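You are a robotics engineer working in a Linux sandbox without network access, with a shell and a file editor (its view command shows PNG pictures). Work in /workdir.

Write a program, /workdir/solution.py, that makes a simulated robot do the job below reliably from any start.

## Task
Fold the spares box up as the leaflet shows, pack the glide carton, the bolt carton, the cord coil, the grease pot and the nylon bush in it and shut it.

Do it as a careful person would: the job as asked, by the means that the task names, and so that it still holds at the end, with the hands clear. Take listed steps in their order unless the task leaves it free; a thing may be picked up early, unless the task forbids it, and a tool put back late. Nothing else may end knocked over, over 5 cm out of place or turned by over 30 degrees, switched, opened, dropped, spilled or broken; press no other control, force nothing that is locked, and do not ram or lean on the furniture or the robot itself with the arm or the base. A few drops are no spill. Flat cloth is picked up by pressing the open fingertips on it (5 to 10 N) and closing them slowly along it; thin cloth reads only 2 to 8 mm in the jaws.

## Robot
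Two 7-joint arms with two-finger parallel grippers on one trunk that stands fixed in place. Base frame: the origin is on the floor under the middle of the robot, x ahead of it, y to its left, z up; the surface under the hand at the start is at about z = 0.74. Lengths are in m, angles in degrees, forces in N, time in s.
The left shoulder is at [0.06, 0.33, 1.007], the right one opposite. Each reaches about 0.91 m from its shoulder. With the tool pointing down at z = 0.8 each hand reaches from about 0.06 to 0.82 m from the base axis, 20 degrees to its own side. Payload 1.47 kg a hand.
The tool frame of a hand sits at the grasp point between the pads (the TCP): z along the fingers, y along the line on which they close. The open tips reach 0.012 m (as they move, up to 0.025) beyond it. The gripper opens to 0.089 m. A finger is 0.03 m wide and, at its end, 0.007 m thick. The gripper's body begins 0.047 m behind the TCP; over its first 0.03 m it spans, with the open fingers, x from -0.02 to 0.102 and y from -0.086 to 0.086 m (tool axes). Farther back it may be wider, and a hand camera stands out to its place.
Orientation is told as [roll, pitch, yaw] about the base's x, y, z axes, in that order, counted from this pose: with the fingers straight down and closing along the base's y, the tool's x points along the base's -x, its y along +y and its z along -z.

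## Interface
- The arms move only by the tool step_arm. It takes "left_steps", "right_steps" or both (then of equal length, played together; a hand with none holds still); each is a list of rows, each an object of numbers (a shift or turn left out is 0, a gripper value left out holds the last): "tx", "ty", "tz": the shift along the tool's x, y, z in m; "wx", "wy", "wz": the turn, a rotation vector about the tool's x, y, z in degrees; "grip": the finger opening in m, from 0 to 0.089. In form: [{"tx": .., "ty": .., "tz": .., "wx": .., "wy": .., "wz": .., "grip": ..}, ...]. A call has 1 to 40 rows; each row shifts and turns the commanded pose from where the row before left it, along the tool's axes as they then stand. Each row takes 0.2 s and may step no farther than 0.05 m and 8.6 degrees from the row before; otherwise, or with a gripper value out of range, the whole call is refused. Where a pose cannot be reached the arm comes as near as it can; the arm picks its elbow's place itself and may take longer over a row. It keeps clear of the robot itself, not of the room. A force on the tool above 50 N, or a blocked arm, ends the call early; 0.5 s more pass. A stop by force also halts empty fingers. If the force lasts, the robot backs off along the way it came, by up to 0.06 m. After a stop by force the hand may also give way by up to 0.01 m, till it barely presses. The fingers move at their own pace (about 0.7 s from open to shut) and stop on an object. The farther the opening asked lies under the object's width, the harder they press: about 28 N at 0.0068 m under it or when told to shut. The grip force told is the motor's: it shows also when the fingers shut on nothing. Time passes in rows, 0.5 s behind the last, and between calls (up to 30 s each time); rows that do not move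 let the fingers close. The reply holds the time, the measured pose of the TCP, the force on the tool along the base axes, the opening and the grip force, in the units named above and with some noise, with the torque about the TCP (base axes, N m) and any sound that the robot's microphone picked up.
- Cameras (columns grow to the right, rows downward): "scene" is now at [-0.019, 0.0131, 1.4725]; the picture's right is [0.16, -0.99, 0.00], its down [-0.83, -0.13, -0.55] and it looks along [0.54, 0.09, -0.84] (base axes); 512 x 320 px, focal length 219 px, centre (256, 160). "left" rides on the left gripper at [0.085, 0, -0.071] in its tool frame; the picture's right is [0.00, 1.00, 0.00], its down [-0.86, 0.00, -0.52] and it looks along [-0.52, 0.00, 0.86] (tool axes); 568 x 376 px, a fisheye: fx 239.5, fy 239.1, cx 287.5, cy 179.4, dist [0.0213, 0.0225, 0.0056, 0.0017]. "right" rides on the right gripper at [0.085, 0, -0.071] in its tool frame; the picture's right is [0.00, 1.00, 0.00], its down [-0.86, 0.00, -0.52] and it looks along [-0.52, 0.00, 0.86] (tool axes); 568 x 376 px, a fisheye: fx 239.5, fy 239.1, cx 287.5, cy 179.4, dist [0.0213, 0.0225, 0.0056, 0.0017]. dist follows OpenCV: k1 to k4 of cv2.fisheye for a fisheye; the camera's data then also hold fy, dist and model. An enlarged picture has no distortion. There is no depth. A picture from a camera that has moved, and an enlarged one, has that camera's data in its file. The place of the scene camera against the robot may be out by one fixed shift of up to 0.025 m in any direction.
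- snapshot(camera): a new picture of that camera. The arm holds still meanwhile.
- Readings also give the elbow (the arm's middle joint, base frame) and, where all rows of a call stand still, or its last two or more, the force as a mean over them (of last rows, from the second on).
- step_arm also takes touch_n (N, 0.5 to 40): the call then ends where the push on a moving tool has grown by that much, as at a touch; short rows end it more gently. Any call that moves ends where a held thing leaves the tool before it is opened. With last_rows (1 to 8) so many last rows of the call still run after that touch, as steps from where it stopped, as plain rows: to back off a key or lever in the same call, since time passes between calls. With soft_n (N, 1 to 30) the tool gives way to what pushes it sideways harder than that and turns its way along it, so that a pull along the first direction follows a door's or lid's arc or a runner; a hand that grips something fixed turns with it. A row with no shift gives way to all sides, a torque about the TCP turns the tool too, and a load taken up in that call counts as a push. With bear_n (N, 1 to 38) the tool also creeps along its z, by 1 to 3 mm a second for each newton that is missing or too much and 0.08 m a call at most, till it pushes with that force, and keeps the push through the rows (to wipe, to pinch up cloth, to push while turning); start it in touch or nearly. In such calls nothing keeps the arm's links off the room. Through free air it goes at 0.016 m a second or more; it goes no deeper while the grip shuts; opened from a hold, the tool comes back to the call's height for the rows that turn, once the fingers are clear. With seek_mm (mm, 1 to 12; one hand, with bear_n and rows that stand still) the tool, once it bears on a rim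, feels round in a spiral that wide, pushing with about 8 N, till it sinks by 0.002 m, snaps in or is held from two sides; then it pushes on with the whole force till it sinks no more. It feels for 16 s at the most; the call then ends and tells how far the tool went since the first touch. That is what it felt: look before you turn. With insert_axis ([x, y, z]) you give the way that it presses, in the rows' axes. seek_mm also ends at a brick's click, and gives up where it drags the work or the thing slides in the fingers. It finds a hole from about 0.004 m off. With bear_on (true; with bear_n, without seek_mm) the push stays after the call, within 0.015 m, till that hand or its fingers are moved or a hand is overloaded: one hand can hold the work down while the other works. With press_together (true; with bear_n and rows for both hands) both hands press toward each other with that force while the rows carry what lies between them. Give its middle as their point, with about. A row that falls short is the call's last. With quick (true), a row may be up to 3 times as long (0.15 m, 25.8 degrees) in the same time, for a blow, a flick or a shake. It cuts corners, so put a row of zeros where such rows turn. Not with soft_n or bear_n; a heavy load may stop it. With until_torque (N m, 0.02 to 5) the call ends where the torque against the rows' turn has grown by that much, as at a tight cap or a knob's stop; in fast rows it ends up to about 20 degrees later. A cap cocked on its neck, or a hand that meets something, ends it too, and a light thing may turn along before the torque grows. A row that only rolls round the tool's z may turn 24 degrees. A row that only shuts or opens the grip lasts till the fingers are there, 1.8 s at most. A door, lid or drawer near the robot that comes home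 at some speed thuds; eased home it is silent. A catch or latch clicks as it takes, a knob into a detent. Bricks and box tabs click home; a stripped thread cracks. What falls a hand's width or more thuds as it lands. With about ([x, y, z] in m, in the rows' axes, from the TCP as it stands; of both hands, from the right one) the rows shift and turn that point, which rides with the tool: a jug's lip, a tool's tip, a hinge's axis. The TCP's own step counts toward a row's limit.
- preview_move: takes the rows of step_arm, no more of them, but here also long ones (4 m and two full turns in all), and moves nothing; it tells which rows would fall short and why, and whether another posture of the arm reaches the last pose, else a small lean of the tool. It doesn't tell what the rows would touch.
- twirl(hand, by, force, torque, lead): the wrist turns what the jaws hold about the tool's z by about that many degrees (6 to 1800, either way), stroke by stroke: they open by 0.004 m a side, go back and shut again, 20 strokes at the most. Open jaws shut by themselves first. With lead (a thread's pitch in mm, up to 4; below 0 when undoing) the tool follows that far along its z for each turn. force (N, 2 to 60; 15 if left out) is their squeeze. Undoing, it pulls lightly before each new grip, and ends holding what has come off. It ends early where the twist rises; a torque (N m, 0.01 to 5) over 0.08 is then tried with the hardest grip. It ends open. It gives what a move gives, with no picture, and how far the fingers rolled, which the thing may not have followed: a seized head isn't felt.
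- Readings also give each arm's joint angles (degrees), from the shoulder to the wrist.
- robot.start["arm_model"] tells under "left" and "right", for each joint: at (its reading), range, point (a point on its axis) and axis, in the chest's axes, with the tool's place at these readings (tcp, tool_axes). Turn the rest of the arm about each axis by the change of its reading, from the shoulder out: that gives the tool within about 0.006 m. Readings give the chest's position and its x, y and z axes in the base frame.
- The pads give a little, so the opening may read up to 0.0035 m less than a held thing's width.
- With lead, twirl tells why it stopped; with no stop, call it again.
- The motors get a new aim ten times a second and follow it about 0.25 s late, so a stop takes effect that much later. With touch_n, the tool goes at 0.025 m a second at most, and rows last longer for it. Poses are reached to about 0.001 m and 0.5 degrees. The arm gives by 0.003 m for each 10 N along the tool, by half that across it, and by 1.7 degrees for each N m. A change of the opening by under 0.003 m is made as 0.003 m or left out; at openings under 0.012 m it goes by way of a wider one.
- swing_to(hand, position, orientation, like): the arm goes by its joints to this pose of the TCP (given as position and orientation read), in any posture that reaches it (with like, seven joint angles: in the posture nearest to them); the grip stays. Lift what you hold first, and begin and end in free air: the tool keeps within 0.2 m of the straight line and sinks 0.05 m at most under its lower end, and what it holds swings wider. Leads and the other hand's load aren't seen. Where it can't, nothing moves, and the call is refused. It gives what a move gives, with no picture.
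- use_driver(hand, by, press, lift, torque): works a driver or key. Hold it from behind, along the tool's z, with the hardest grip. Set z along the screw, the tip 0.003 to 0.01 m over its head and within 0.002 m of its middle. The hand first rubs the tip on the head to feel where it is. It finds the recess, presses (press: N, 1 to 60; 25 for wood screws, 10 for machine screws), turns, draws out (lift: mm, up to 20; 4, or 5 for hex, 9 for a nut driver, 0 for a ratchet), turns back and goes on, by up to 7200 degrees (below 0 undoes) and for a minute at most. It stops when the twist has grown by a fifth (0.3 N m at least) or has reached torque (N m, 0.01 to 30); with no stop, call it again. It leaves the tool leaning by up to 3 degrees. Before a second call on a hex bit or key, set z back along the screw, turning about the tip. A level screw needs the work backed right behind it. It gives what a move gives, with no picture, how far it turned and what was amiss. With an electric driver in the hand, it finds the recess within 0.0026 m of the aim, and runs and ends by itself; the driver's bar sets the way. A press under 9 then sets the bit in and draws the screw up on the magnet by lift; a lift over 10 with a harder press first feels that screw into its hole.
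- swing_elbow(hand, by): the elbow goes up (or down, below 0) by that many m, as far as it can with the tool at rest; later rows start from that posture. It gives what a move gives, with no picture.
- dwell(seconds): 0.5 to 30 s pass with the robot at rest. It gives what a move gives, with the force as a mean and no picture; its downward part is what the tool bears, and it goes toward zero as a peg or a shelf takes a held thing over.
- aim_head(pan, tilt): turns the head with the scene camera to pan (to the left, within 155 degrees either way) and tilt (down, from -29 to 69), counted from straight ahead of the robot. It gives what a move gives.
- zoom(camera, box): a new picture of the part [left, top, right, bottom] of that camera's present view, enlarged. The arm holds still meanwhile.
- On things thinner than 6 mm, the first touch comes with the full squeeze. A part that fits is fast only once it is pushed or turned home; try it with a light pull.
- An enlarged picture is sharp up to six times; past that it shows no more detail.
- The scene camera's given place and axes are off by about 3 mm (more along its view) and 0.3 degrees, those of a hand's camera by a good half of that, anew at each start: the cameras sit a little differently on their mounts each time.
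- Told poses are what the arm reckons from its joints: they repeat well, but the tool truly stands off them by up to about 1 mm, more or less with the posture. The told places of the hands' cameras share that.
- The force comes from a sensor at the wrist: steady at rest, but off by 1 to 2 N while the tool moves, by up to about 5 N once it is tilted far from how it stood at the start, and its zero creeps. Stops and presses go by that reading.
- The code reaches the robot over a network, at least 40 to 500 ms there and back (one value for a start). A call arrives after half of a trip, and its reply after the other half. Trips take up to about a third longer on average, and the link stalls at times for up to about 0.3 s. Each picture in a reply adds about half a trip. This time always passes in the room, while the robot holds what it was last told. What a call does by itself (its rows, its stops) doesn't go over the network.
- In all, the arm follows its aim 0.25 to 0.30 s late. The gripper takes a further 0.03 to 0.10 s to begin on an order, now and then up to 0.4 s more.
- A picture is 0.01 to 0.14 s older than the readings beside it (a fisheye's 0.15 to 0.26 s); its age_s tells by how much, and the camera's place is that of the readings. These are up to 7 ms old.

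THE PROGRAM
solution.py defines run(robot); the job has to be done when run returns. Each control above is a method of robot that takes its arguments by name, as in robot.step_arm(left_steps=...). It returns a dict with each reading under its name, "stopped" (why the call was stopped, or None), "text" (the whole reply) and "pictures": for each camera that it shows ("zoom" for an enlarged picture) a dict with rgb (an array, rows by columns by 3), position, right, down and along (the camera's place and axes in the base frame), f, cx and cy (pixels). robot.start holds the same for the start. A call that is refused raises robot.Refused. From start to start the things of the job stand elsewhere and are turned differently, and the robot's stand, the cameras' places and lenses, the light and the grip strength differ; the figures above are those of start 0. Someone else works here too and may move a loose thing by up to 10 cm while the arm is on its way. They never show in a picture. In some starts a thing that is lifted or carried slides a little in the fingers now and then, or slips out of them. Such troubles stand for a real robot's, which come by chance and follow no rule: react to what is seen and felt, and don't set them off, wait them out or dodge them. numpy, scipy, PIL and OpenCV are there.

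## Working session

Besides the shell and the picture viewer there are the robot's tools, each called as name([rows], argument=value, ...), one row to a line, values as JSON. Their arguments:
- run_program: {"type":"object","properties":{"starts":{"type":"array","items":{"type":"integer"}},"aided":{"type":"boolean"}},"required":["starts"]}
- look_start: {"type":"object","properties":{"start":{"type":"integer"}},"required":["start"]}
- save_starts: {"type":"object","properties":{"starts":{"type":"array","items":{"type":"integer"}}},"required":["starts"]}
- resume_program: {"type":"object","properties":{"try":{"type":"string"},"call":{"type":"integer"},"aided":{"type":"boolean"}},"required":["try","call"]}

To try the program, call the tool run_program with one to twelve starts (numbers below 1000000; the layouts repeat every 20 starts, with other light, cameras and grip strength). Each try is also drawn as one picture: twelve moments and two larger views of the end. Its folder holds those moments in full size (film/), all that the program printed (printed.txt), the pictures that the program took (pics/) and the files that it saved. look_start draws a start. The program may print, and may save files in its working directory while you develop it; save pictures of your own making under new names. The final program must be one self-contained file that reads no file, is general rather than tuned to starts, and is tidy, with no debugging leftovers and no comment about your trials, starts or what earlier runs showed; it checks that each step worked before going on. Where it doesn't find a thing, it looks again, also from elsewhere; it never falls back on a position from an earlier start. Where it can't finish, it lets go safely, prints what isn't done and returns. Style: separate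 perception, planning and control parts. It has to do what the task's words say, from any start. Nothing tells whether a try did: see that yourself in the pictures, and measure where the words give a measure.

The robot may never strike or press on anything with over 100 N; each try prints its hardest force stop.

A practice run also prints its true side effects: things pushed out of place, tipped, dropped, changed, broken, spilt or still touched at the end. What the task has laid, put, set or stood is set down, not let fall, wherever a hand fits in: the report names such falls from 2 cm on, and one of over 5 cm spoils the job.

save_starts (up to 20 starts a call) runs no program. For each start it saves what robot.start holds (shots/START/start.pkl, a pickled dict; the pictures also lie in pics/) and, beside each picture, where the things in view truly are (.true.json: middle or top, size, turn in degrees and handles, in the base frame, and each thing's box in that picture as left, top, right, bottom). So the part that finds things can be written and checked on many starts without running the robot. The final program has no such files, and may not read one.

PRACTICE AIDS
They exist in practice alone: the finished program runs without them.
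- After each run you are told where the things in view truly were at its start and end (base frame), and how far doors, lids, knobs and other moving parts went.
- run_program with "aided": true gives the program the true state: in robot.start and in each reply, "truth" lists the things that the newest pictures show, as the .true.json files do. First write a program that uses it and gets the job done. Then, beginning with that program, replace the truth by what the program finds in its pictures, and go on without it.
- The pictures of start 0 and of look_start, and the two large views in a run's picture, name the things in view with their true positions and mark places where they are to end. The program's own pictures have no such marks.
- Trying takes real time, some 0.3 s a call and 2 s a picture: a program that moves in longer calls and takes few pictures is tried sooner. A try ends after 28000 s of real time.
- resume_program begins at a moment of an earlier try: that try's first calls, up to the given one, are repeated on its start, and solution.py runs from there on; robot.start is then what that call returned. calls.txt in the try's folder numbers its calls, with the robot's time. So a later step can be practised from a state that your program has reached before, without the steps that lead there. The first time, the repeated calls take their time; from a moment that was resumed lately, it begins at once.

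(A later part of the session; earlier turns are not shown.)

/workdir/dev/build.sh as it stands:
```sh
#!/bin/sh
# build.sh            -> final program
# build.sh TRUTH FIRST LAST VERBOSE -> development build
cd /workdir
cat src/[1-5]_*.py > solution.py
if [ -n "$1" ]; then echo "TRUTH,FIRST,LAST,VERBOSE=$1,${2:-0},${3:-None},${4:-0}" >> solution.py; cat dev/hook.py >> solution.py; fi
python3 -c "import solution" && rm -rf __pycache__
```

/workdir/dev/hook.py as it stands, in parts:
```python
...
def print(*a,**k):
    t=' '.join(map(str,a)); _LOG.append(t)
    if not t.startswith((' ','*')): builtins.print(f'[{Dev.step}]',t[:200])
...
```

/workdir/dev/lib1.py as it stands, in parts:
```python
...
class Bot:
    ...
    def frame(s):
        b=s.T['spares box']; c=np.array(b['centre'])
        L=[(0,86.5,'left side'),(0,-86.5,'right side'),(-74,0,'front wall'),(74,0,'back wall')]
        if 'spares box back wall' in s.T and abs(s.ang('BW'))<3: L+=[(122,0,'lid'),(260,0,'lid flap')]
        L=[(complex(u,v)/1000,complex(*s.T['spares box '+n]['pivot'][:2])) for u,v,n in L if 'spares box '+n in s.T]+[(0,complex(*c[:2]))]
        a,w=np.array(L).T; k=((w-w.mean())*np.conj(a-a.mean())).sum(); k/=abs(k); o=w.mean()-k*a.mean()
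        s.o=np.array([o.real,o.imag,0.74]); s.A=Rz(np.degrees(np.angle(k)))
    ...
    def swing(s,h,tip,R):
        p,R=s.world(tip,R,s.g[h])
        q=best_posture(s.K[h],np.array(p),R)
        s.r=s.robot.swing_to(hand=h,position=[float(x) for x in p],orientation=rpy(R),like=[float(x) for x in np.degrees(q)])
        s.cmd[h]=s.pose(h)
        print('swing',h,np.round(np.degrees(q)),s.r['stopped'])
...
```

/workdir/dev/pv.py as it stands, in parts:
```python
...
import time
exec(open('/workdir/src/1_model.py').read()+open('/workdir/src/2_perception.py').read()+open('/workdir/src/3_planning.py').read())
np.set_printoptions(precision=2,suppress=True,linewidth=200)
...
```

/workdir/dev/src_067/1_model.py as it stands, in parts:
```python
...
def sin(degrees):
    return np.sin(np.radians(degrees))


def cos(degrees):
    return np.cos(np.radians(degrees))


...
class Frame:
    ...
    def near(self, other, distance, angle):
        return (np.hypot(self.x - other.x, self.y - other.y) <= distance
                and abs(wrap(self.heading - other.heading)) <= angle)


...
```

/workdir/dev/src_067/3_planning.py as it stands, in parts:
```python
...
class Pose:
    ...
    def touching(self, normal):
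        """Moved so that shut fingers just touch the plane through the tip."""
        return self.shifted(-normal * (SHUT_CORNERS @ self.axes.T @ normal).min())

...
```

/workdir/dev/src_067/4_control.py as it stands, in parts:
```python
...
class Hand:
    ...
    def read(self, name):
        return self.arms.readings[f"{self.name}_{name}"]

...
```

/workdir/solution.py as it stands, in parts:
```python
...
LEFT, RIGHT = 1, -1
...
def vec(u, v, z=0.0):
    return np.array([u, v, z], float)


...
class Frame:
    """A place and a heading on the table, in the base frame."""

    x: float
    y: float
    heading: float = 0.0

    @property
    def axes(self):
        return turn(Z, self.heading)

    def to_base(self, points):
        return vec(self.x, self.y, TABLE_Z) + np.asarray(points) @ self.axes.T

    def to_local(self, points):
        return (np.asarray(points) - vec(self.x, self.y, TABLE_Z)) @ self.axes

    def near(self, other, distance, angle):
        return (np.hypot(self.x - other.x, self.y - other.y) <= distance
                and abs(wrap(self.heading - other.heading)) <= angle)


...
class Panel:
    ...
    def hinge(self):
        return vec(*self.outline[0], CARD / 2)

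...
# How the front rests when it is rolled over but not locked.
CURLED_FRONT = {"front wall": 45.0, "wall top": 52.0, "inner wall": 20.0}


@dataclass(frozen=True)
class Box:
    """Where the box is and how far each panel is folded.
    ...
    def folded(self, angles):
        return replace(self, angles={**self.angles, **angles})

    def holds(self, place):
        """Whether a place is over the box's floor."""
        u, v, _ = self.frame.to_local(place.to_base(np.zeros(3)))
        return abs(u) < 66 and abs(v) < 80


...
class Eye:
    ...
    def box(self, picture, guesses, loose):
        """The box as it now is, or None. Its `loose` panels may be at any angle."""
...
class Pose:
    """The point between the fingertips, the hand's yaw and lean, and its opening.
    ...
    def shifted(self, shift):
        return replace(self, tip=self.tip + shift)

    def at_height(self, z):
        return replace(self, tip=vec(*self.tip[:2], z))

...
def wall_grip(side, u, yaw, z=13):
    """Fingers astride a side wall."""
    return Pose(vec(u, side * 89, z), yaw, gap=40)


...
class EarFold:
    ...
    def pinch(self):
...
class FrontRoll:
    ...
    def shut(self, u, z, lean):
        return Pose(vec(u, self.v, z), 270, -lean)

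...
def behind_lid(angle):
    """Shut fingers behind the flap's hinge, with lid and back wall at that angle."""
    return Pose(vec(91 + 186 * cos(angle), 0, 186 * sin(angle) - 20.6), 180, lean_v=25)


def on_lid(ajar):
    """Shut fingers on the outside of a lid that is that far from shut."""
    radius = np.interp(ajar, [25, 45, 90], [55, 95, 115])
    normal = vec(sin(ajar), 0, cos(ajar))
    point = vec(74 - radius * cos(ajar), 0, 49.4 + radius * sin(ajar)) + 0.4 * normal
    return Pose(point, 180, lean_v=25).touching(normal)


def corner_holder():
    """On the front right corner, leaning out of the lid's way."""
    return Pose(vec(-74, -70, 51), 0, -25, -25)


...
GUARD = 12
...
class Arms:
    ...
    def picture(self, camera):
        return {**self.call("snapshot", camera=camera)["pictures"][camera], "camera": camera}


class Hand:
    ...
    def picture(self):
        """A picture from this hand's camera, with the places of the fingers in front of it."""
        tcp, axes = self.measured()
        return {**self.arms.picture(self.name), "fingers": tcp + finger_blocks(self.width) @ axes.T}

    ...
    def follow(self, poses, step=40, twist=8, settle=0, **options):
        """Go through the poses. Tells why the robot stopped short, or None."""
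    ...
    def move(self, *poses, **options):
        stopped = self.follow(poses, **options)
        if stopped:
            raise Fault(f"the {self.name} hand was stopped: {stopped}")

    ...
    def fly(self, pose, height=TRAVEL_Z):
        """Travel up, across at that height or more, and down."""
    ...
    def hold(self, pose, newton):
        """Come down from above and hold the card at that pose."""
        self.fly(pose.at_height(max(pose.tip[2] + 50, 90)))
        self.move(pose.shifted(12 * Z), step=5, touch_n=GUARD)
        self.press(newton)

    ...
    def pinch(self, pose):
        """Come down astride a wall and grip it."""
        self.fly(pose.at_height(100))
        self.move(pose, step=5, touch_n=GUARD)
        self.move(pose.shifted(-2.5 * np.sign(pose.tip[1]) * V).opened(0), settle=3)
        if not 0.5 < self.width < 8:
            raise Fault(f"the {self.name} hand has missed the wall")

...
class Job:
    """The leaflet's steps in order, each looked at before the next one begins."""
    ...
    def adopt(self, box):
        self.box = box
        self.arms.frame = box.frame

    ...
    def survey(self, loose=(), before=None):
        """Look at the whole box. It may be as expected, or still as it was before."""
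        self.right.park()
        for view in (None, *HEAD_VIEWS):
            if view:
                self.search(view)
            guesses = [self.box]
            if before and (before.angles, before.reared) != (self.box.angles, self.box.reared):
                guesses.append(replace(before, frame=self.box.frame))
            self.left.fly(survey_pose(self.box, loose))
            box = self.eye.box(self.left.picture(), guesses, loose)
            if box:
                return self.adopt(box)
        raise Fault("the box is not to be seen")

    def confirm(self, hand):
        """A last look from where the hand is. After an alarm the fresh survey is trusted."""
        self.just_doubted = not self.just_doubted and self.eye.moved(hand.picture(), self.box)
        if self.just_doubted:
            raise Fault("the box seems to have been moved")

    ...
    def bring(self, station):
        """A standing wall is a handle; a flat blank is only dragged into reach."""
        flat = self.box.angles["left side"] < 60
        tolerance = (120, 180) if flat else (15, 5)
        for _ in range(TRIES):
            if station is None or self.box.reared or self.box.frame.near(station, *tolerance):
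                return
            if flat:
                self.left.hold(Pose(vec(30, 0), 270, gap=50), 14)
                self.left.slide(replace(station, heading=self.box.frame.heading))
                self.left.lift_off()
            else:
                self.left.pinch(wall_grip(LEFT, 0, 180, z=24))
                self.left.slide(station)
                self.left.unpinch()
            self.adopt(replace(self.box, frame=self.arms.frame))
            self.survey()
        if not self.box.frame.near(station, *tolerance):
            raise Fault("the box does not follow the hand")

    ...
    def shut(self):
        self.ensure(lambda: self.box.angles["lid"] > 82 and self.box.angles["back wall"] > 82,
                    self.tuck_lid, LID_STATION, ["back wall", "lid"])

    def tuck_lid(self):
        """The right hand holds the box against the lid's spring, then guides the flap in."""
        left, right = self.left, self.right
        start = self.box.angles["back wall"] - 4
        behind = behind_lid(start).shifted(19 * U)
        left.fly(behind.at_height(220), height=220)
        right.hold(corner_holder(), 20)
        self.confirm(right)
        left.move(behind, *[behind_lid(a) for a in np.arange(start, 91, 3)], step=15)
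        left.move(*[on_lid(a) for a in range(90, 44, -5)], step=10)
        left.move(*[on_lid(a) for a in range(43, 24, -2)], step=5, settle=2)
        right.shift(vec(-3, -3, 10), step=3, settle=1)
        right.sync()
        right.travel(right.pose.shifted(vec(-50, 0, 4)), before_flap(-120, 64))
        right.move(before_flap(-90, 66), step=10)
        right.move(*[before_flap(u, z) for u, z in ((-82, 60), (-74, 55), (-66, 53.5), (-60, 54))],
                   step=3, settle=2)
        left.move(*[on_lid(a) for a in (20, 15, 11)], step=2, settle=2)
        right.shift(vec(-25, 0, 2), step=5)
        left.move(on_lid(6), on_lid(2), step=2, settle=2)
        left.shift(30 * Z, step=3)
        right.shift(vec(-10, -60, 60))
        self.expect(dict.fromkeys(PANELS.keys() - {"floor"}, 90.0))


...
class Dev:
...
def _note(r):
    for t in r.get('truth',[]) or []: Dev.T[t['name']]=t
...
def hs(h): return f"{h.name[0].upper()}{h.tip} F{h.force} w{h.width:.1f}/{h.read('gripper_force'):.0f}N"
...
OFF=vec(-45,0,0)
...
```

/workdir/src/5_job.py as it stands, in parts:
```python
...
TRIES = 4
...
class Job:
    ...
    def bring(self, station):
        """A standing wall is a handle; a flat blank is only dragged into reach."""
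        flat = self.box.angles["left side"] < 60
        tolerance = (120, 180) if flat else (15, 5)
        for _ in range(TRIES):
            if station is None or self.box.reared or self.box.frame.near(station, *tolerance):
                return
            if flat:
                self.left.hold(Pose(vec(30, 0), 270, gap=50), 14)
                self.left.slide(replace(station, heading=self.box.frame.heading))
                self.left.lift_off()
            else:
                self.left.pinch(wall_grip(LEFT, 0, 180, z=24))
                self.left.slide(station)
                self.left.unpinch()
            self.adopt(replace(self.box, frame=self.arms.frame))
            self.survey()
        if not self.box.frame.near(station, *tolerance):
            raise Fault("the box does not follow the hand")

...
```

View /workdir/dev/m.png

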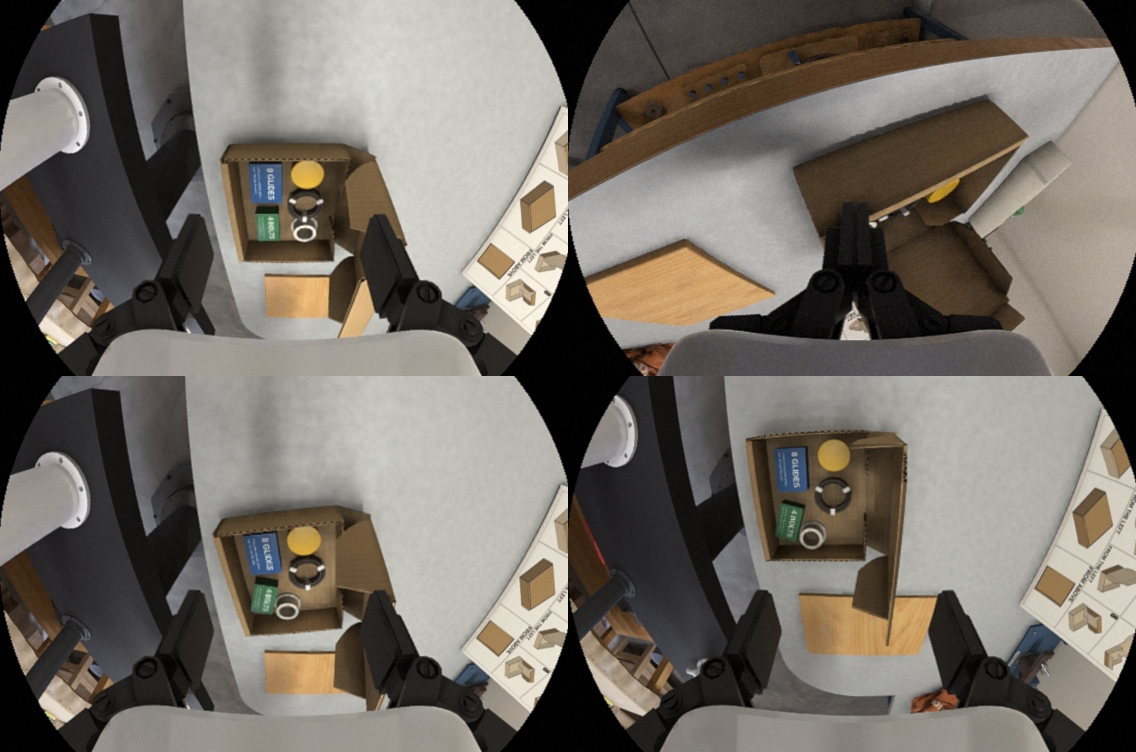

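```bash
cd /workdir && python3 - <<'E'
import sys; sys.path.insert(0,'dev'); from ed import sub
sub(1,'''CURLED_FRONT = {"front wall": 45.0, "wall top": 52.0, "inner wall": 20.0}
''','''CURLED_FRONT = {"front wall": 45.0, "wall top": 52.0, "inner wall": 20.0}
# How the lid rests when it has been folded down but is not tucked in.
SPRUNG_LID = {"back wall": 48.0, "lid": 48.0}
''')
sub(1,'''    def holds(self, place):
''','''    @property
    def lid_creased(self):
        return self.angles["lid"] > 20

    def holds(self, place):
''')
sub(3,'''def on_lid(ajar):
    """Shut fingers on the outside of a lid that is that far from shut."""
    radius = np.interp(ajar, [25, 45, 90], [55, 95, 115])
''','''def on_lid(ajar, radius=None):
    """Shut fingers on the outside of a lid that is that far from shut."""
    radius = radius or np.interp(ajar, [25, 45, 90], [55, 95, 115])
''')
sub(3,'''def corner_holder():
''','''def lid_swing(box):
    """From behind the lid till it is ajar. Its wings go in only if the back wall is upright.

    A stiff lid takes the back wall up with it; a creased one is pushed at its hinge.
    """
    if box.lid_creased:
        return ([Pose(vec(u, 0, z), 180, lean, 25)
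                 for u, z, lean in ((150, 28, 8), (115, 28, 8), (91, 32, 0), (91, 52, 0))]
                + [on_lid(38, radius=10), on_lid(31, radius=30), on_lid(25)])
    start = box.angles["back wall"] - 4
    return ([behind_lid(start).shifted(19 * U)]
            + [behind_lid(a) for a in np.arange(start, 91, 3)]
            + [on_lid(a) for a in [*range(90, 44, -5), *range(43, 24, -2)]])


def corner_holder():
''')
sub(5,'''        start = self.box.angles["back wall"] - 4
        behind = behind_lid(start).shifted(19 * U)
        left.fly(behind.at_height(220), height=220)
        right.hold(corner_holder(), 20)
        self.confirm(right)
        left.move(behind, *[behind_lid(a) for a in np.arange(start, 91, 3)], step=15)
        left.move(*[on_lid(a) for a in range(90, 44, -5)], step=10)
        left.move(*[on_lid(a) for a in range(43, 24, -2)], step=5, settle=2)
''','''        swing = lid_swing(self.box)
        left.fly(swing[0].at_height(220), height=220)
        right.hold(corner_holder(), 20)
        self.confirm(right)
        left.move(*swing, step=15, settle=2, touch_n=GUARD)
''')
sub(5,'''                guesses.append(replace(before, frame=self.box.frame))
''','''                guesses.append(replace(before, frame=self.box.frame))
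            if "lid" in loose:
                guesses.append(guesses[-1].folded(SPRUNG_LID))
''')
sub(5,'''                self.left.pinch(wall_grip(LEFT, 0, 180, z=24))
''','''                self.left.pinch(wall_grip(LEFT, -45 if self.box.lid_creased else 0, 180, z=24))
''')
E
cat > dev/shuttest.sh <<'X'
sh dev/build.sh "(420,185,0,{'LS':90,'RS':90,'LFE':90,'RFE':90,'LBE':95,'RBE':99,'FW':90,'WT':90,'IW':90,'BW':35,'LW':96,'RW':94,'FL':57},False)" 13 None 2 && cat >> solution.py <<E

$1
_bf=before_flap; _tl=Job.tuck_lid; N=[0]
def before_flap(u,z):
    p=_bf(u,z)
    return p.shifted(OFF) if N[0]==1 else p
def tuck(self):
    N[0]+=1; _tl(self)
Job.tuck_lid=tuck
E
X
sh dev/shuttest.sh "OFF=vec(-45,0,0)"; grep -n "^TRUTH" solution.py | cut -c1-200
```

```text
1826:TRUTH,FIRST,LAST,VERBOSE=(420,185,0,{'LS':90,'RS':90,'LFE':90,'RFE':90,'LBE':95,'RBE':99,'FW':90,'WT':90,'IW':90,'BW':35,'LW':96,'RW':94,'FL':57},False),13,None,2
```

resume_program(try="067_start412", call=397, aided=true)

```text
start 412: the program ran to its end; ended at 1292 s after 90 calls; force stops 0; side effects: none; picture: runs/073_start412/film.png
truly, at the start (base frame, m): spares box middle [0.454, 0.195, 0.741], turned -91.0 degrees; glide carton middle [0.504, -0.051, 0.759], turned -92.0 degrees; spares box inside top [0.455, 0.195, 0.743], turned -91.0 degrees; bolt carton middle [0.501, -0.144, 0.759], turned -92.0 degrees; cord coil middle [0.588, -0.099, 0.758], turned -92.0 degrees; grease pot middle [0.419, -0.048, 0.759], turned -92.0 degrees; nylon bush middle [0.416, -0.138, 0.759], turned -92.0 degrees; spares board middle [0.503, -0.096, 0.744], turned -92.0 degrees; spares box right side middle [0.452, 0.085, 0.741], turned to 0.0 degrees (shut 90.0, open 0.0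); spares box front wall middle [0.355, 0.197, 0.741], turned to -0.0 degrees (shut 90.0, open 0.0); spares box right front ear middle [0.352, 0.086, 0.741], turned to -0.0 degrees (shut 90.0, open 0.0); spares box back wall middle [0.552, 0.194, 0.741], turned to -0.0 degrees (shut 90.0, open 0.0); spares box wall top middle [0.328, 0.197, 0.741], turned to -0.0 degrees (shut 90.0, open 0.0); spares box right back ear middle [0.55, 0.084, 0.741], turned to 0.0 degrees (shut 90.0, open 0.0); spares box inner wall middle [0.301, 0.197, 0.741], turned to -0.0 degrees (shut 90.0, open 0.0); spares box left side middle [0.455, 0.306, 0.741], turned to 0.0 degrees (shut 90.0, open 0.0)
truly, at the end (base frame, m): spares box middle [0.423, 0.186, 0.741], turned -90.0 degrees; glide carton middle [0.395, 0.224, 0.753], turned -90.0 degrees; spares box inside top [0.425, 0.186, 0.743], turned -90.0 degrees; bolt carton middle [0.394, 0.146, 0.753], turned -90.0 degrees; cord coil middle [0.447, 0.185, 0.752], turned -92.0 degrees; grease pot middle [0.447, 0.239, 0.753], turned -92.0 degrees; nylon bush middle [0.448, 0.137, 0.753], turned -92.0 degrees; spares board middle [0.503, -0.096, 0.744], turned -92.0 degrees; spares box left lid wing middle [0.557, 0.266, 0.829], turned to 95.9 degrees (shut 90.0, open 0.0); spares box right lid wing middle [0.557, 0.105, 0.829], turned to 93.4 degrees (shut 90.0, open 0.0); spares box left side middle [0.423, 0.272, 0.766], turned to 89.4 degrees (shut 90.0, open 0.0); spares box right side middle [0.424, 0.099, 0.766], turned to 90.6 degrees (shut 90.0, open 0.0); spares box left back ear middle [0.491, 0.246, 0.766], turned to 96.1 degrees (shut 90.0, open 0.0); spares box right back ear middle [0.49, 0.126, 0.765], turned to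 100.1 degrees (shut 90.0, open 0.0); spares box lid flap middle [0.59, 0.186, 0.897], turned to 58.3 degrees (shut 90.0, open 0.0); spares box wall top middle [0.352, 0.185, 0.79], turned to 89.1 degrees (shut 90.0, open 0.0)
truly, parts that move: spares box right side turns from 90 (shut) to 0 (open) degrees: 0 at the start, 0 to 91.1 on the way, 90.6 at the end; spares box front wall turns from 90 (shut) to 0 (open) degrees: -0 at the start, -0 to 90.5 on the way, 89.4 at the end; spares box right front ear turns from 90 (shut) to 0 (open) degrees: -0 at the start, -0 to -0 on the way, -0 at the end; spares box back wall turns from 90 (shut) to 0 (open) degrees: -0 at the start, -0 to 90.7 on the way, 0 at the end; spares box wall top turns from 90 (shut) to 0 (open) degrees: -0 at the start, -0 to 89.5 on the way, 89.1 at the end; spares box right back ear turns from 90 (shut) to 0 (open) degrees: 0 at the start, 0 to 101 on the way, 100.1 at the end; spares box inner wall turns from 90 (shut) to 0 (open) degrees: -0 at the start, -0 to 90 on the way, 90 at the end; spares box left side turns from 90 (shut) to 0 (open) degrees: 0 at the start, 0 to 89.5 on the way, 89.4 at the end
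[shut the lid] Trying again: the left hand was stopped: stopped in row 23 (left hand): the force on the tool changed by as much as was asked; the commanded pose now lies on the row's line, as far along as the tool g
[shut the lid] Trying again: the left hand was stopped: stopped in row 23 (left hand): the force on the tool changed by as much as was asked; the commanded pose now lies on the row's line, as far along as the tool g
[shut the lid] Trying again: the left hand was stopped: stopped in row 13 (left hand): the force on the tool changed by as much as was asked; the commanded pose now lies on the row's line, as far along as the tool g
[shut the lid] Stopped: still not done after 4 tries.
[shut the lid] Not done: shut the lid.
[shut the lid] robot time 1291.6 calls 90 pics 10 real 434
```

```bash
cd /workdir && cut -c1-170 runs/073_start412/log.txt | grep -v "mv .* R\[-7[2-4]"; python3 - <<'E'
from PIL import Image
import glob
fs=sorted(glob.glob('/workdir/runs/073_start412/pics/*_left.png'))[-5:-1]
print(fs)
ims=[Image.open(f).convert('RGB') for f in fs]
W,H=ims[0].size
m=Image.new('RGB',(W*2,H*2))
for i,im in enumerate(ims): m.paste(im,((i%2)*W,(i//2)*H))
m.save('/workdir/dev/m.png')
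E
```

```text
  [3 1020s] (416.9,179.7,-0.1) LS90 RS90 LFE90 RFE90 LBE95 RBE99 FW90 WT90 IW90 BW35 LW96 RW94 FL57 ag0.88
     truth (419.2,179.8,0.3) LS89 RS91 LBE95 RBE99 FW89 WT90 IW90 BW40 LW96 RW94 FL58
* shut the lid
    mv 14 L[28.1 -0.5 82.2] F[0.1 0.  2. ] w0.0/21N
    mv 15 R[-78.4 -74.6  49. ] F[-0.1 -0.  -0.1] w0.0/21N
    mv 17 R[-150.3   -0.5   68.4] F[ 0.3  0.1 -0.4] w0.0/22N
    mv 18 R[-120.3    0.4   56.5] F[-0.3 -0.2 -0.2] w0.0/21N
    mv 19 L[21.2 -0.3 66. ] F[-0.1 -0.2  1.5] w0.0/21N
    mv 20 R[-145.3    0.2   58.4] F[ 0.1  0.  -0.1] w0.0/21N
    mv 21 L[19.9 -0.2 56.9] F[0.9 0.1 5.8] w0.0/22N
    mv 22 L[19.1 -1.4 84.4] F[0.4 0.5 0.4] w0.0/22N
    mv 23 R[-155.7  -60.1  118.9] F[-0.4  0.2 -0.1] w0.0/21N
  swing right [38.3, 0, 0, 110, 0, 70, 41.5] [34.0, -5.3, 2.0, 121.5, 0.2, 63.8, 35.7]
  [27 1100s] (417.5,181.7,0.3) LS90 RS90 LFE90 RFE90 LBE95 RBE99 FW90 WT90 IW90 BW50 LID48 LW96 RW94 FL57 ag0.94
     truth (420.1,181.2,0.8) LS89 RS91 LFE90 LBE91 RBE99 FW89 WT90 IW90 BW86 LID48 LW96 RW94 FL56
  swing left [10.2, 0, 0, 110, 0, 70, 2.5] [-7.2, 14.8, 13.3, 98.6, 23.2, 74.1, -3.6]
  STOP 40 stopped in row 23 (left hand): the force on the tool changed by as much as was asked; the commanded pose now lies on the row's line, as far along as the tool go
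Trying again: the left hand was stopped: stopped in row 23 (left hand): the force on the tool changed by as much as was asked; the commanded pose now lies on the row's li
  [46 1159s] (412.3,185.3,3.2) LS90 RS90 LFE90 RFE90 LBE95 RBE99 FW90 WT90 IW90 BW51 LID48 LW96 RW94 FL57 ag0.94
     truth (414.9,185.3,3.3) LS89 RS91 LFE90 LBE96 RBE100 FW89 WT89 IW90 BW76 LID48 LW96 RW94 FL56
  STOP 58 stopped in row 23 (left hand): the force on the tool changed by as much as was asked; the commanded pose now lies on the row's line, as far along as the tool go
Trying again: the left hand was stopped: stopped in row 23 (left hand): the force on the tool changed by as much as was asked; the commanded pose now lies on the row's li
  swing left [-2.0, 0, 0, 110, 0, 70, 75.3] [-28.9, -27.4, 30.1, 141.5, 14.7, 63.3, 84.8]
  [65 1217s] (406.5,188.5,6.3) LS90 RS90 LFE90 RFE90 LBE95 RBE99 FW90 WT90 IW90 BW51 LID49 LW96 RW94 FL57 ag0.95
     truth (409.3,189.0,6.9) LS89 RS91 LFE90 LBE96 RBE100 FW89 WT89 IW90 BW76 LID48 LW96 RW93 FL56
    mv 67 L[-44.6  88.9  26. ] F[-0.8 -0.   2.9] w40.0/0N
    mv 68 L[-44.8  87.   25.3] F[-1.2  1.4  3.4] w3.1/25N
    mv 69 L[-45.3  86.4  25.3] F[-1.6  0.5  3.6] w2.9/25N
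  slid L[-45.3  86.4  25.3] F[-1.6  0.5  3.6] w2.9/25N
    mv 70 L[-44.9  86.8  25.4] F[-0.8  0.5  2. ] w23.9/0N
  grip (24,) L[-44.9  86.8  25.4] F[-0.8  0.5  2. ] w23.9/0N
  [72 1237s] (420.5,185.1,-0.2) LS90 RS90 LFE90 RFE90 LBE95 RBE99 FW90 WT90 IW90 BW51 LID49 LW96 RW94 FL57 ag0.74
     truth (423.0,184.8,-0.1) LS90 RS91 LFE90 LBE96 RBE100 FW89 WT89 IW90 BW19 LID51 LW96 RW93 FL56
  STOP 83 stopped in row 13 (left hand): the force on the tool changed by as much as was asked; the commanded pose now lies on the row's line, as far along as the tool go
Trying again: the left hand was stopped: stopped in row 13 (left hand): the force on the tool changed by as much as was asked; the commanded pose now lies on the row's li
  [89 1286s] (421.0,186.0,0.1) LS90 RS90 LFE90 RFE90 LBE95 RBE99 FW90 WT90 IW90 BW17 LID49 LW96 RW94 FL57 ag0.97
     truth (423.1,185.6,0.2) LS89 RS91 LFE90 LBE96 RBE100 FW89 WT89 IW90 LID48 LW96 RW93 FL58
Stopped: still not done after 4 tries.
Not done: shut the lid.
robot time 1291.6 calls 90 pics 10 real 434
['/workdir/runs/073_start412/pics/479_left.png', '/workdir/runs/073_start412/pics/499_left.png', '/workdir/runs/073_start412/pics/519_left.png', '/workdir/runs/073_start412/pics/526_left.png']
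```

View /workdir/dev/m.png

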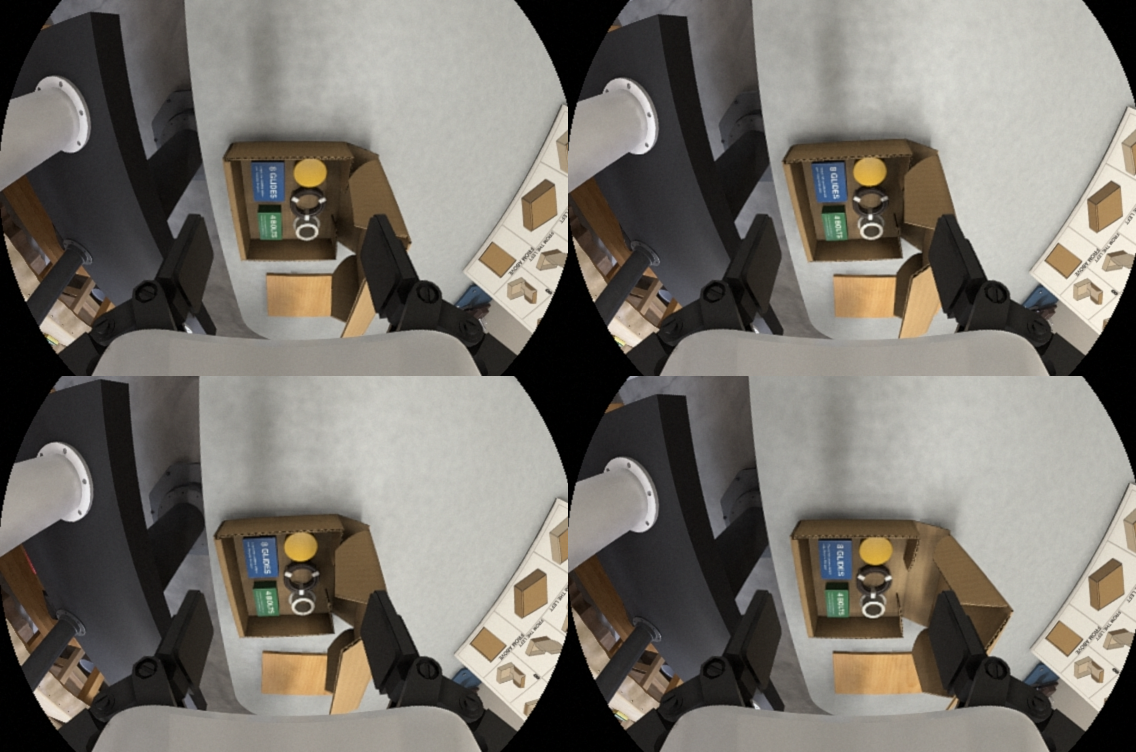

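```bash
cd /workdir && sed -n 432,440p runs/073_start412/calls.txt; cat > dev/hingetest.sh <<'X'
sh dev/build.sh 0 0 None 0 && cat >> solution.py <<E

$1
def run(robot):
    job=Dev.job=Job(robot); _note(robot.start)
    job.adopt(Box(Frame(417.5,181.7,0.3)))
    left,right=job.left,job.right
    right.gap=0; left.gap=0
    for p in PATH:
        s=left.follow([p],step=15,settle=2,touch_n=20)
        job.arms.picture('right')
        g=lambda n:Dev.T.get('spares box '+n,{})
        builtins.print(p.tip,hs(left),'|',right.force,'BW',g('back wall').get('now'),'LID',g('lid').get('now'),g('lid').get('pivot'),Dev.T['spares box']['centre'],s and 'STOP')
        if s: break
E
X
sh dev/hingetest.sh "PATH=[Pose(vec(u, 0, z), 180, lean, 25) for u, z, lean in ((150, 28, 8), (115, 28, 8), (103,30,4), (91, 32, 0), (91,42,0),(91, 52, 0))]+[on_lid(38, radius=10),on_lid(35,20), on_lid(31, radius=30),on_lid(28,42), on_lid(25)]"
```

```text
432 1124.7 s step_arm
433 1126.0 s step_arm
434 1127.3 s step_arm
435 1128.6 s step_arm
436 1128.8 s snapshot
437 1142.6 s step_arm
438 1144.6 s step_arm
439 1151.3 s step_arm
440 1152.7 s step_arm
```

resume_program(try="073_start412", call=436, aided=true)

```text
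start 412: the program ran to its end; ended at 1158 s after 22 calls; force stops 0; side effects: spares box front is still touched; spares box roll is still touched; spares box back is still touched; spares box flap is still touched; picture: runs/074_start412/film.png
truly, at the start (base frame, m): spares box middle [0.454, 0.195, 0.741], turned -91.0 degrees; glide carton middle [0.504, -0.051, 0.759], turned -92.0 degrees; spares box inside top [0.455, 0.195, 0.743], turned -91.0 degrees; bolt carton middle [0.501, -0.144, 0.759], turned -92.0 degrees; cord coil middle [0.588, -0.099, 0.758], turned -92.0 degrees; grease pot middle [0.419, -0.048, 0.759], turned -92.0 degrees; nylon bush middle [0.416, -0.138, 0.759], turned -92.0 degrees; spares board middle [0.503, -0.096, 0.744], turned -92.0 degrees; spares box right side middle [0.452, 0.085, 0.741], turned to 0.0 degrees (shut 90.0, open 0.0); spares box front wall middle [0.355, 0.197, 0.741], turned to -0.0 degrees (shut 90.0, open 0.0); spares box right front ear middle [0.352, 0.086, 0.741], turned to -0.0 degrees (shut 90.0, open 0.0); spares box back wall middle [0.552, 0.194, 0.741], turned to -0.0 degrees (shut 90.0, open 0.0); spares box wall top middle [0.328, 0.197, 0.741], turned to -0.0 degrees (shut 90.0, open 0.0); spares box right back ear middle [0.55, 0.084, 0.741], turned to 0.0 degrees (shut 90.0, open 0.0); spares box inner wall middle [0.301, 0.197, 0.741], turned to -0.0 degrees (shut 90.0, open 0.0); spares box left side middle [0.455, 0.306, 0.741], turned to 0.0 degrees (shut 90.0, open 0.0)
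truly, at the end (base frame, m): spares box middle [0.403, 0.189, 0.769], turned -82.0 degrees; glide carton middle [0.354, 0.219, 0.763], turned -81.0 degrees; spares box inside top [0.404, 0.189, 0.772], turned -82.0 degrees; bolt carton middle [0.373, 0.145, 0.767], turned -82.0 degrees; cord coil middle [0.405, 0.187, 0.782], turned -84.0 degrees; grease pot middle [0.389, 0.24, 0.78], turned -88.0 degrees; nylon bush middle [0.409, 0.137, 0.782], turned -89.0 degrees; spares box back wall middle [0.461, 0.197, 0.82], turned to 92.2 degrees (shut 90.0, open 0.0); spares box wall top middle [0.321, 0.177, 0.787], turned to 89.9 degrees (shut 90.0, open 0.0); spares box lid middle [0.387, 0.186, 0.866], turned to 44.4 degrees (shut 90.0, open 0.0); spares box right lid wing middle [0.389, 0.105, 0.85], turned to 93.5 degrees (shut 90.0, open 0.0); spares box left back ear middle [0.428, 0.265, 0.81], turned to 147.2 degrees (shut 90.0, open 0.0); spares box front wall middle [0.326, 0.178, 0.764], turned to 90.6 degrees (shut 90.0, open 0.0); spares box inner wall middle [0.333, 0.179, 0.766], turned to 89.2 degrees (shut 90.0, open 0.0); spares box right side middle [0.406, 0.102, 0.792], turned to 90.7 degrees (shut 90.0, open 0.0); spares box right back ear middle [0.448, 0.123, 0.81], turned to 147.5 degrees (shut 90.0, open 0.0)
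truly, parts that move: spares box right side turns from 90 (shut) to 0 (open) degrees: 0 at the start, 0 to 91.1 on the way, 90.7 at the end; spares box front wall turns from 90 (shut) to 0 (open) degrees: -0 at the start, -0 to 90.6 on the way, 90.6 at the end; spares box right front ear turns from 90 (shut) to 0 (open) degrees: -0 at the start, -0 to -0 on the way, -0 at the end; spares box back wall turns from 90 (shut) to 0 (open) degrees: -0 at the start, -0 to 92.2 on the way, 92.2 at the end; spares box wall top turns from 90 (shut) to 0 (open) degrees: -0 at the start, -0 to 89.9 on the way, 89.9 at the end; spares box right back ear turns from 90 (shut) to 0 (open) degrees: 0 at the start, 0 to 147.5 on the way, 147.5 at the end; spares box inner wall turns from 90 (shut) to 0 (open) degrees: -0 at the start, -0 to 89.7 on the way, 89.2 at the end; spares box left side turns from 90 (shut) to 0 (open) degrees: 0 at the start, 0 to 89.2 on the way, 89.2 at the end
[150.   0.  28.] L[149.6  -0.2  29. ] F[ 1.3 -0.7  0.8] w0.0/22N | [-1.4 -0.8 19.6] BW 49.5 LID 48.1 [0.525, 0.183, 0.778] [0.42, 0.182, 0.741] None
[115.   0.  28.] L[114.4   0.5  28.6] F[ 2.2 -0.6  1.2] w0.0/23N | [-1.4 -0.7 19.6] BW 60.7 LID 48.8 [0.518, 0.183, 0.783] [0.42, 0.182, 0.741] None
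[103.   0.  30.] L[102.5   0.9  30.9] F[ 2.6 -0.   0.9] w0.0/22N | [-1.4 -0.8 19.6] BW 77.3 LID 48.2 [0.505, 0.183, 0.788] [0.42, 0.182, 0.741] None
[91.  0. 32.] L[92.4  1.3 33.6] F[ 4.6 -0.4  1.2] w0.0/22N | [-1.9 -1.  19.9] BW 90.5 LID 48.3 [0.493, 0.183, 0.79] [0.42, 0.182, 0.742] None
[91.  0. 42.] L[90.8  0.7 41.7] F[ 3.1 -1.1 -0.1] w0.0/22N | [-3.1 -0.9 20. ] BW 90.0 LID 48.8 [0.491, 0.184, 0.796] [0.419, 0.182, 0.745] None
[91.  0. 52.] L[91.2  0.5 52.2] F[ 2.6 -0.8  0.8] w0.0/22N | [-3.  -0.9 19.8] BW 88.9 LID 49.5 [0.492, 0.184, 0.796] [0.419, 0.183, 0.745] None
[73.5  0.  65. ] L[79.8  4.  69.3] F[11.2  2.6  2.4] w0.0/22N | [-10.3  -3.3  21.2] BW 90.9 LID 49.5 [0.481, 0.187, 0.812] [0.416, 0.185, 0.753] None
[64.2  0.  70.2] L[74.1  5.7 77.5] F[14.9  5.5  4.3] w0.0/22N | [-13.8  -4.5  22. ] BW 91.4 LID 49.5 [0.475, 0.189, 0.82] [0.414, 0.185, 0.757] None
[53.8  0.  74. ] L[68.2  8.  84.1] F[19.3  7.6  7.6] w0.0/22N | [-17.3  -7.1  23.3] BW 91.4 LID 49.5 [0.469, 0.191, 0.827] [0.411, 0.186, 0.761] None
[41.6  0.  77.9] L[60.2 10.2 92.1] F[23.4 11.3 11.2] w0.0/22N | [-21.6  -9.   24.4] BW 91.6 LID 47.5 [0.46, 0.193, 0.834] [0.408, 0.188, 0.765] None
[28.1  0.  81.1] L[50.9 12.6 99.4] F[29.  14.7 15.8] w0.0/22N | [-25.9 -12.7  25.2] BW 92.2 LID 44.4 [0.451, 0.195, 0.841] [0.403, 0.189, 0.769] None
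```

```bash
cd /workdir && sed -i "s/g('lid').get('pivot'),/g('left back ear').get('now'),g('right back ear').get('now'),/" dev/hingetest.sh && sh dev/hingetest.sh "
def by_hinge(wall, ajar, radius=12):
    hinge=vec(74+48*cos(wall),0,CARD/2+48*sin(wall))
    p=on_lid(ajar,radius).shifted(hinge-vec(74,0,49.4))
    return replace(p,lean_u=np.interp(ajar,[60,84],[0,8]))
PATH=[by_hinge(48,84).shifted(35*U)]+[by_hinge(w,np.interp(w,[48,90],[84,36])) for w in (48,55,62,69,76,83,90)]+[on_lid(30,14),on_lid(28,28),on_lid(26,42), on_lid(25)]"
```

```text
(no output)
```

resume_program(try="073_start412", call=436, aided=true)

```text
start 412: the program ran to its end; ended at 1159 s after 24 calls; force stops 0; side effects: spares box front is still touched; spares box roll is still touched; spares box lid is still touched; picture: runs/075_start412/film.png
truly, at the start (base frame, m): spares box middle [0.454, 0.195, 0.741], turned -91.0 degrees; glide carton middle [0.504, -0.051, 0.759], turned -92.0 degrees; spares box inside top [0.455, 0.195, 0.743], turned -91.0 degrees; bolt carton middle [0.501, -0.144, 0.759], turned -92.0 degrees; cord coil middle [0.588, -0.099, 0.758], turned -92.0 degrees; grease pot middle [0.419, -0.048, 0.759], turned -92.0 degrees; nylon bush middle [0.416, -0.138, 0.759], turned -92.0 degrees; spares board middle [0.503, -0.096, 0.744], turned -92.0 degrees; spares box right side middle [0.452, 0.085, 0.741], turned to 0.0 degrees (shut 90.0, open 0.0); spares box front wall middle [0.355, 0.197, 0.741], turned to -0.0 degrees (shut 90.0, open 0.0); spares box right front ear middle [0.352, 0.086, 0.741], turned to -0.0 degrees (shut 90.0, open 0.0); spares box back wall middle [0.552, 0.194, 0.741], turned to -0.0 degrees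 (shut 90.0, open 0.0); spares box wall top middle [0.328, 0.197, 0.741], turned to -0.0 degrees (shut 90.0, open 0.0); spares box right back ear middle [0.55, 0.084, 0.741], turned to 0.0 degrees (shut 90.0, open 0.0); spares box inner wall middle [0.301, 0.197, 0.741], turned to -0.0 degrees (shut 90.0, open 0.0); spares box left side middle [0.455, 0.306, 0.741], turned to 0.0 degrees (shut 90.0, open 0.0)
truly, at the end (base frame, m): spares box middle [0.42, 0.182, 0.741], turned -89.0 degrees; cord coil middle [0.446, 0.181, 0.753], turned -91.0 degrees; grease pot middle [0.445, 0.236, 0.754], turned -91.0 degrees; spares box lid middle [0.431, 0.182, 0.817], turned to 67.0 degrees (shut 90.0, open 0.0); spares box wall top middle [0.349, 0.181, 0.79], turned to 89.5 degrees (shut 90.0, open 0.0); spares box lid flap middle [0.352, 0.181, 0.834], turned to 56.5 degrees (shut 90.0, open 0.0); spares box left lid wing middle [0.42, 0.262, 0.802], turned to 95.7 degrees (shut 90.0, open 0.0); spares box front wall middle [0.346, 0.181, 0.766], turned to 89.4 degrees (shut 90.0, open 0.0); spares box back wall middle [0.494, 0.183, 0.766], turned to 89.3 degrees (shut 90.0, open 0.0); spares box right side middle [0.421, 0.096, 0.766], turned to 90.8 degrees (shut 90.0, open 0.0); spares box left back ear middle [0.489, 0.243, 0.766], turned to 91.1 degrees (shut 90.0, open 0.0); spares box left side middle [0.419, 0.269, 0.766], turned to 89.2 degrees (shut 90.0, open 0.0); spares board middle [0.503, -0.096, 0.744], turned -92.0 degrees
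truly, parts that move: spares box right side turns from 90 (shut) to 0 (open) degrees: 0 at the start, 0 to 90.9 on the way, 90.8 at the end; spares box front wall turns from 90 (shut) to 0 (open) degrees: -0 at the start, -0 to 89.4 on the way, 89.4 at the end; spares box right front ear turns from 90 (shut) to 0 (open) degrees: -0 at the start, -0 to -0 on the way, -0 at the end; spares box back wall turns from 90 (shut) to 0 (open) degrees: -0 at the start, -0 to 90.5 on the way, 89.3 at the end; spares box wall top turns from 90 (shut) to 0 (open) degrees: -0 at the start, -0 to 89.5 on the way, 89.5 at the end; spares box right back ear turns from 90 (shut) to 0 (open) degrees: 0 at the start, 0 to 96 on the way, 95.9 at the end; spares box inner wall turns from 90 (shut) to 0 (open) degrees: -0 at the start, -0 to -0 on the way, -0 at the end; spares box left side turns from 90 (shut) to 0 (open) degrees: 0 at the start, 0 to 89.2 on the way, 89.2 at the end
[155.9   0.   50.7] L[155.6   0.1  50.7] F[ 1.6 -0.9  1. ] w0.0/22N | [-1.5 -0.9 19.7] BW 49.5 LID 48.1 91.1 96.0 [0.42, 0.182, 0.741] None
[120.9   0.   50.7] L[120.9   0.1  50.5] F[ 1.2 -0.7  1.5] w0.0/23N | [-1.4 -0.7 19.6] BW 54.4 LID 49.0 91.1 96.0 [0.42, 0.182, 0.741] None
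[114.2   0.   56.3] L[114.   -0.1  55.9] F[ 1.3 -0.5  1.2] w0.0/22N | [-1.4 -0.7 19.5] BW 58.5 LID 49.6 91.1 96.0 [0.42, 0.182, 0.741] None
[106.6   0.   60.8] L[106.5  -0.2  61.1] F[ 1.8 -0.9  1. ] w0.0/23N | [-1.5 -0.6 19.5] BW 65.4 LID 49.6 91.1 96.0 [0.42, 0.182, 0.741] None
[98.3  0.  64.2] L[98.   0.1 64.3] F[ 2.3 -1.4  1.7] w0.0/23N | [-1.4 -0.5 19.4] BW 72.3 LID 50.6 91.1 96.0 [0.42, 0.182, 0.741] None
[89.4  0.  66.2] L[89.2  0.5 66.1] F[ 1.6 -1.6  1.2] w0.0/22N | [-1.4 -0.6 19.3] BW 79.1 LID 51.2 91.1 95.9 [0.42, 0.182, 0.741] None
[80.3  0.  66.8] L[80.2  0.5 66.8] F[ 1.9 -0.7  0.9] w0.0/22N | [-1.5 -0.4 19.5] BW 85.1 LID 53.2 91.1 95.9 [0.42, 0.182, 0.741] None
[71.1  0.  65.9] L[71.  -0.2 65.5] F[ 2.  -1.2  1.2] w0.0/23N | [-1.3 -0.4 19.4] BW 90.1 LID 58.2 91.1 95.9 [0.42, 0.182, 0.741] None
[67.1  0.  65.4] L[67.   0.3 65.2] F[ 2.2 -0.9  1.7] w0.0/22N | [-1.5 -0.5 19.6] BW 90.5 LID 62.5 91.1 95.9 [0.42, 0.182, 0.741] None
[54.   0.  71.4] L[53.7 -0.3 71.2] F[ 1.5 -1.3  1.8] w0.0/22N | [-1.5 -0.4 19.4] BW 90.0 LID 64.0 91.1 95.9 [0.42, 0.182, 0.741] None
[40.4  0.  76.4] L[40.1  0.  75.8] F[ 1.6 -1.2  1.1] w0.0/22N | [-1.6 -0.4 19.5] BW 90.4 LID 65.6 91.1 95.9 [0.42, 0.182, 0.741] None
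[28.1  0.  81.1] L[28.2 -0.1 81.2] F[ 1.6 -0.9  1.2] w0.0/23N | [-1.6 -0.3 19.4] BW 89.3 LID 67.0 91.1 95.9 [0.42, 0.182, 0.741] None
```

```bash
cd /workdir && python3 - <<'E'
import sys,re; sys.path.insert(0,'dev'); from ed import sub
s=open('src/3_planning.py').read()
a=s.index('def on_lid(ajar'); b=s.index('def corner_holder')
s=s[:a]+'''def on_lid(ajar, radius=None, wall=90):
    """Shut fingers on the outside of a lid that is that far from level."""
    radius = radius or np.interp(ajar, [25, 45, 90], [55, 95, 115])
    hinge = vec(74 + 48 * cos(wall), 0, 1.4 + 48 * sin(wall))
    normal = vec(sin(ajar), 0, cos(ajar))
    point = hinge + radius * vec(-cos(ajar), 0, sin(ajar)) + 0.4 * normal
    return Pose(point, 180, lean_v=25).touching(normal)


def lid_swing(box):
    """From behind the lid till it is ajar. Its wings go in only if the back wall is upright.

    A stiff lid takes the back wall up with it; a creased one is pushed next to its hinge.
    """
    if box.lid_creased:
        rise = [replace(on_lid(ajar, 12, wall), lean_u=np.interp(ajar, [60, 84], [0, 8]))
                for ajar, wall in np.linspace((84, 48), (36, 90), 7)]
        return [rise[0].shifted(35 * U), *rise, on_lid(30, 14), on_lid(25)]
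    start = box.angles["back wall"] - 4
    return ([behind_lid(start).shifted(19 * U)]
            + [behind_lid(a) for a in np.arange(start, 91, 3)]
            + [on_lid(a) for a in [*range(90, 44, -5), *range(43, 24, -2)]])


'''+s[b:]
open('src/3_planning.py','w').write(s)
sub(5,'''wall_grip(LEFT, -45 if self.box.lid_creased else 0, 180, z=24)''','''wall_grip(LEFT, 0, 180, z=24)''')
sub(5,'''        """A standing wall is a handle; a flat blank is only dragged into reach."""
        flat = self.box.angles["left side"] < 60
        tolerance = (120, 180) if flat else (15, 5)
        for _ in range(TRIES):
            if station is None or self.box.reared or self.box.frame.near(station, *tolerance):
                return
''','''        """A standing wall is a handle; a flat blank is only dragged into reach.

        A reared box, or one whose lid stands in the hand's way, is left where it is.
        """
        if station is None or self.box.reared or self.box.lid_creased:
            return
        flat = self.box.angles["left side"] < 60
        tolerance = (120, 180) if flat else (15, 5)
        for _ in range(TRIES):
            if self.box.frame.near(station, *tolerance):
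                return
''')
E
sh dev/shuttest.sh "OFF=vec(-45,0,0)"
```

```text
(no output)
```

resume_program(try="067_start412", call=397, aided=true)

```text
start 412: the program ran to its end; ended at 1187 s after 56 calls; force stops 0; side effects: none; picture: runs/076_start412/film.png
truly, at the start (base frame, m): spares box middle [0.454, 0.195, 0.741], turned -91.0 degrees; glide carton middle [0.504, -0.051, 0.759], turned -92.0 degrees; spares box inside top [0.455, 0.195, 0.743], turned -91.0 degrees; bolt carton middle [0.501, -0.144, 0.759], turned -92.0 degrees; cord coil middle [0.588, -0.099, 0.758], turned -92.0 degrees; grease pot middle [0.419, -0.048, 0.759], turned -92.0 degrees; nylon bush middle [0.416, -0.138, 0.759], turned -92.0 degrees; spares board middle [0.503, -0.096, 0.744], turned -92.0 degrees; spares box right side middle [0.452, 0.085, 0.741], turned to 0.0 degrees (shut 90.0, open 0.0); spares box front wall middle [0.355, 0.197, 0.741], turned to -0.0 degrees (shut 90.0, open 0.0); spares box right front ear middle [0.352, 0.086, 0.741], turned to -0.0 degrees (shut 90.0, open 0.0); spares box back wall middle [0.552, 0.194, 0.741], turned to -0.0 degrees (shut 90.0, open 0.0); spares box wall top middle [0.328, 0.197, 0.741], turned to -0.0 degrees (shut 90.0, open 0.0); spares box right back ear middle [0.55, 0.084, 0.741], turned to 0.0 degrees (shut 90.0, open 0.0); spares box inner wall middle [0.301, 0.197, 0.741], turned to -0.0 degrees (shut 90.0, open 0.0); spares box left side middle [0.455, 0.306, 0.741], turned to 0.0 degrees (shut 90.0, open 0.0)
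truly, at the end (base frame, m): spares box middle [0.42, 0.181, 0.741], turned -89.0 degrees; spares box inside top [0.421, 0.182, 0.743], turned -89.0 degrees; spares board middle [0.503, -0.096, 0.744], turned -92.0 degrees; spares box left lid wing middle [0.423, 0.262, 0.773], turned to 95.6 degrees (shut 90.0, open 0.0); spares box right lid wing middle [0.425, 0.101, 0.773], turned to 93.1 degrees (shut 90.0, open 0.0); spares box left side middle [0.419, 0.268, 0.766], turned to 89.2 degrees (shut 90.0, open 0.0); spares box right side middle [0.421, 0.095, 0.766], turned to 90.8 degrees (shut 90.0, open 0.0); spares box right back ear middle [0.491, 0.123, 0.765], turned to 90.2 degrees (shut 90.0, open 0.0); spares box lid middle [0.427, 0.182, 0.791], turned to 91.5 degrees (shut 90.0, open 0.0); spares box wall top middle [0.349, 0.181, 0.79], turned to 89.4 degrees (shut 90.0, open 0.0); spares box lid flap middle [0.357, 0.181, 0.773], turned to 88.0 degrees (shut 90.0, open 0.0); spares box inner wall middle [0.352, 0.181, 0.766], turned to 89.7 degrees (shut 90.0, open 0.0); spares box front wall middle [0.345, 0.181, 0.766], turned to 89.4 degrees (shut 90.0, open 0.0); spares box back wall middle [0.495, 0.182, 0.766], turned to 87.3 degrees (shut 90.0, open 0.0); cloth tub middle [0.739, 0.624, 0.78], turned -90.0 degrees
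truly, parts that move: spares box right side turns from 90 (shut) to 0 (open) degrees: 0 at the start, 0 to 91.1 on the way, 90.8 at the end; spares box front wall turns from 90 (shut) to 0 (open) degrees: -0 at the start, -0 to 90.5 on the way, 89.4 at the end; spares box right front ear turns from 90 (shut) to 0 (open) degrees: -0 at the start, -0 to -0 on the way, -0 at the end; spares box back wall turns from 90 (shut) to 0 (open) degrees: -0 at the start, -0 to 90.7 on the way, 87.3 at the end; spares box wall top turns from 90 (shut) to 0 (open) degrees: -0 at the start, -0 to 89.5 on the way, 89.4 at the end; spares box right back ear turns from 90 (shut) to 0 (open) degrees: 0 at the start, 0 to 99.1 on the way, 90.2 at the end; spares box inner wall turns from 90 (shut) to 0 (open) degrees: -0 at the start, -0 to 89.7 on the way, 89.7 at the end; spares box left side turns from 90 (shut) to 0 (open) degrees: 0 at the start, 0 to 89.2 on the way, 89.2 at the end
[shut the lid] The box is folded, packed and shut.
[shut the lid] robot time 1187.4 calls 56 pics 5 real 235
```

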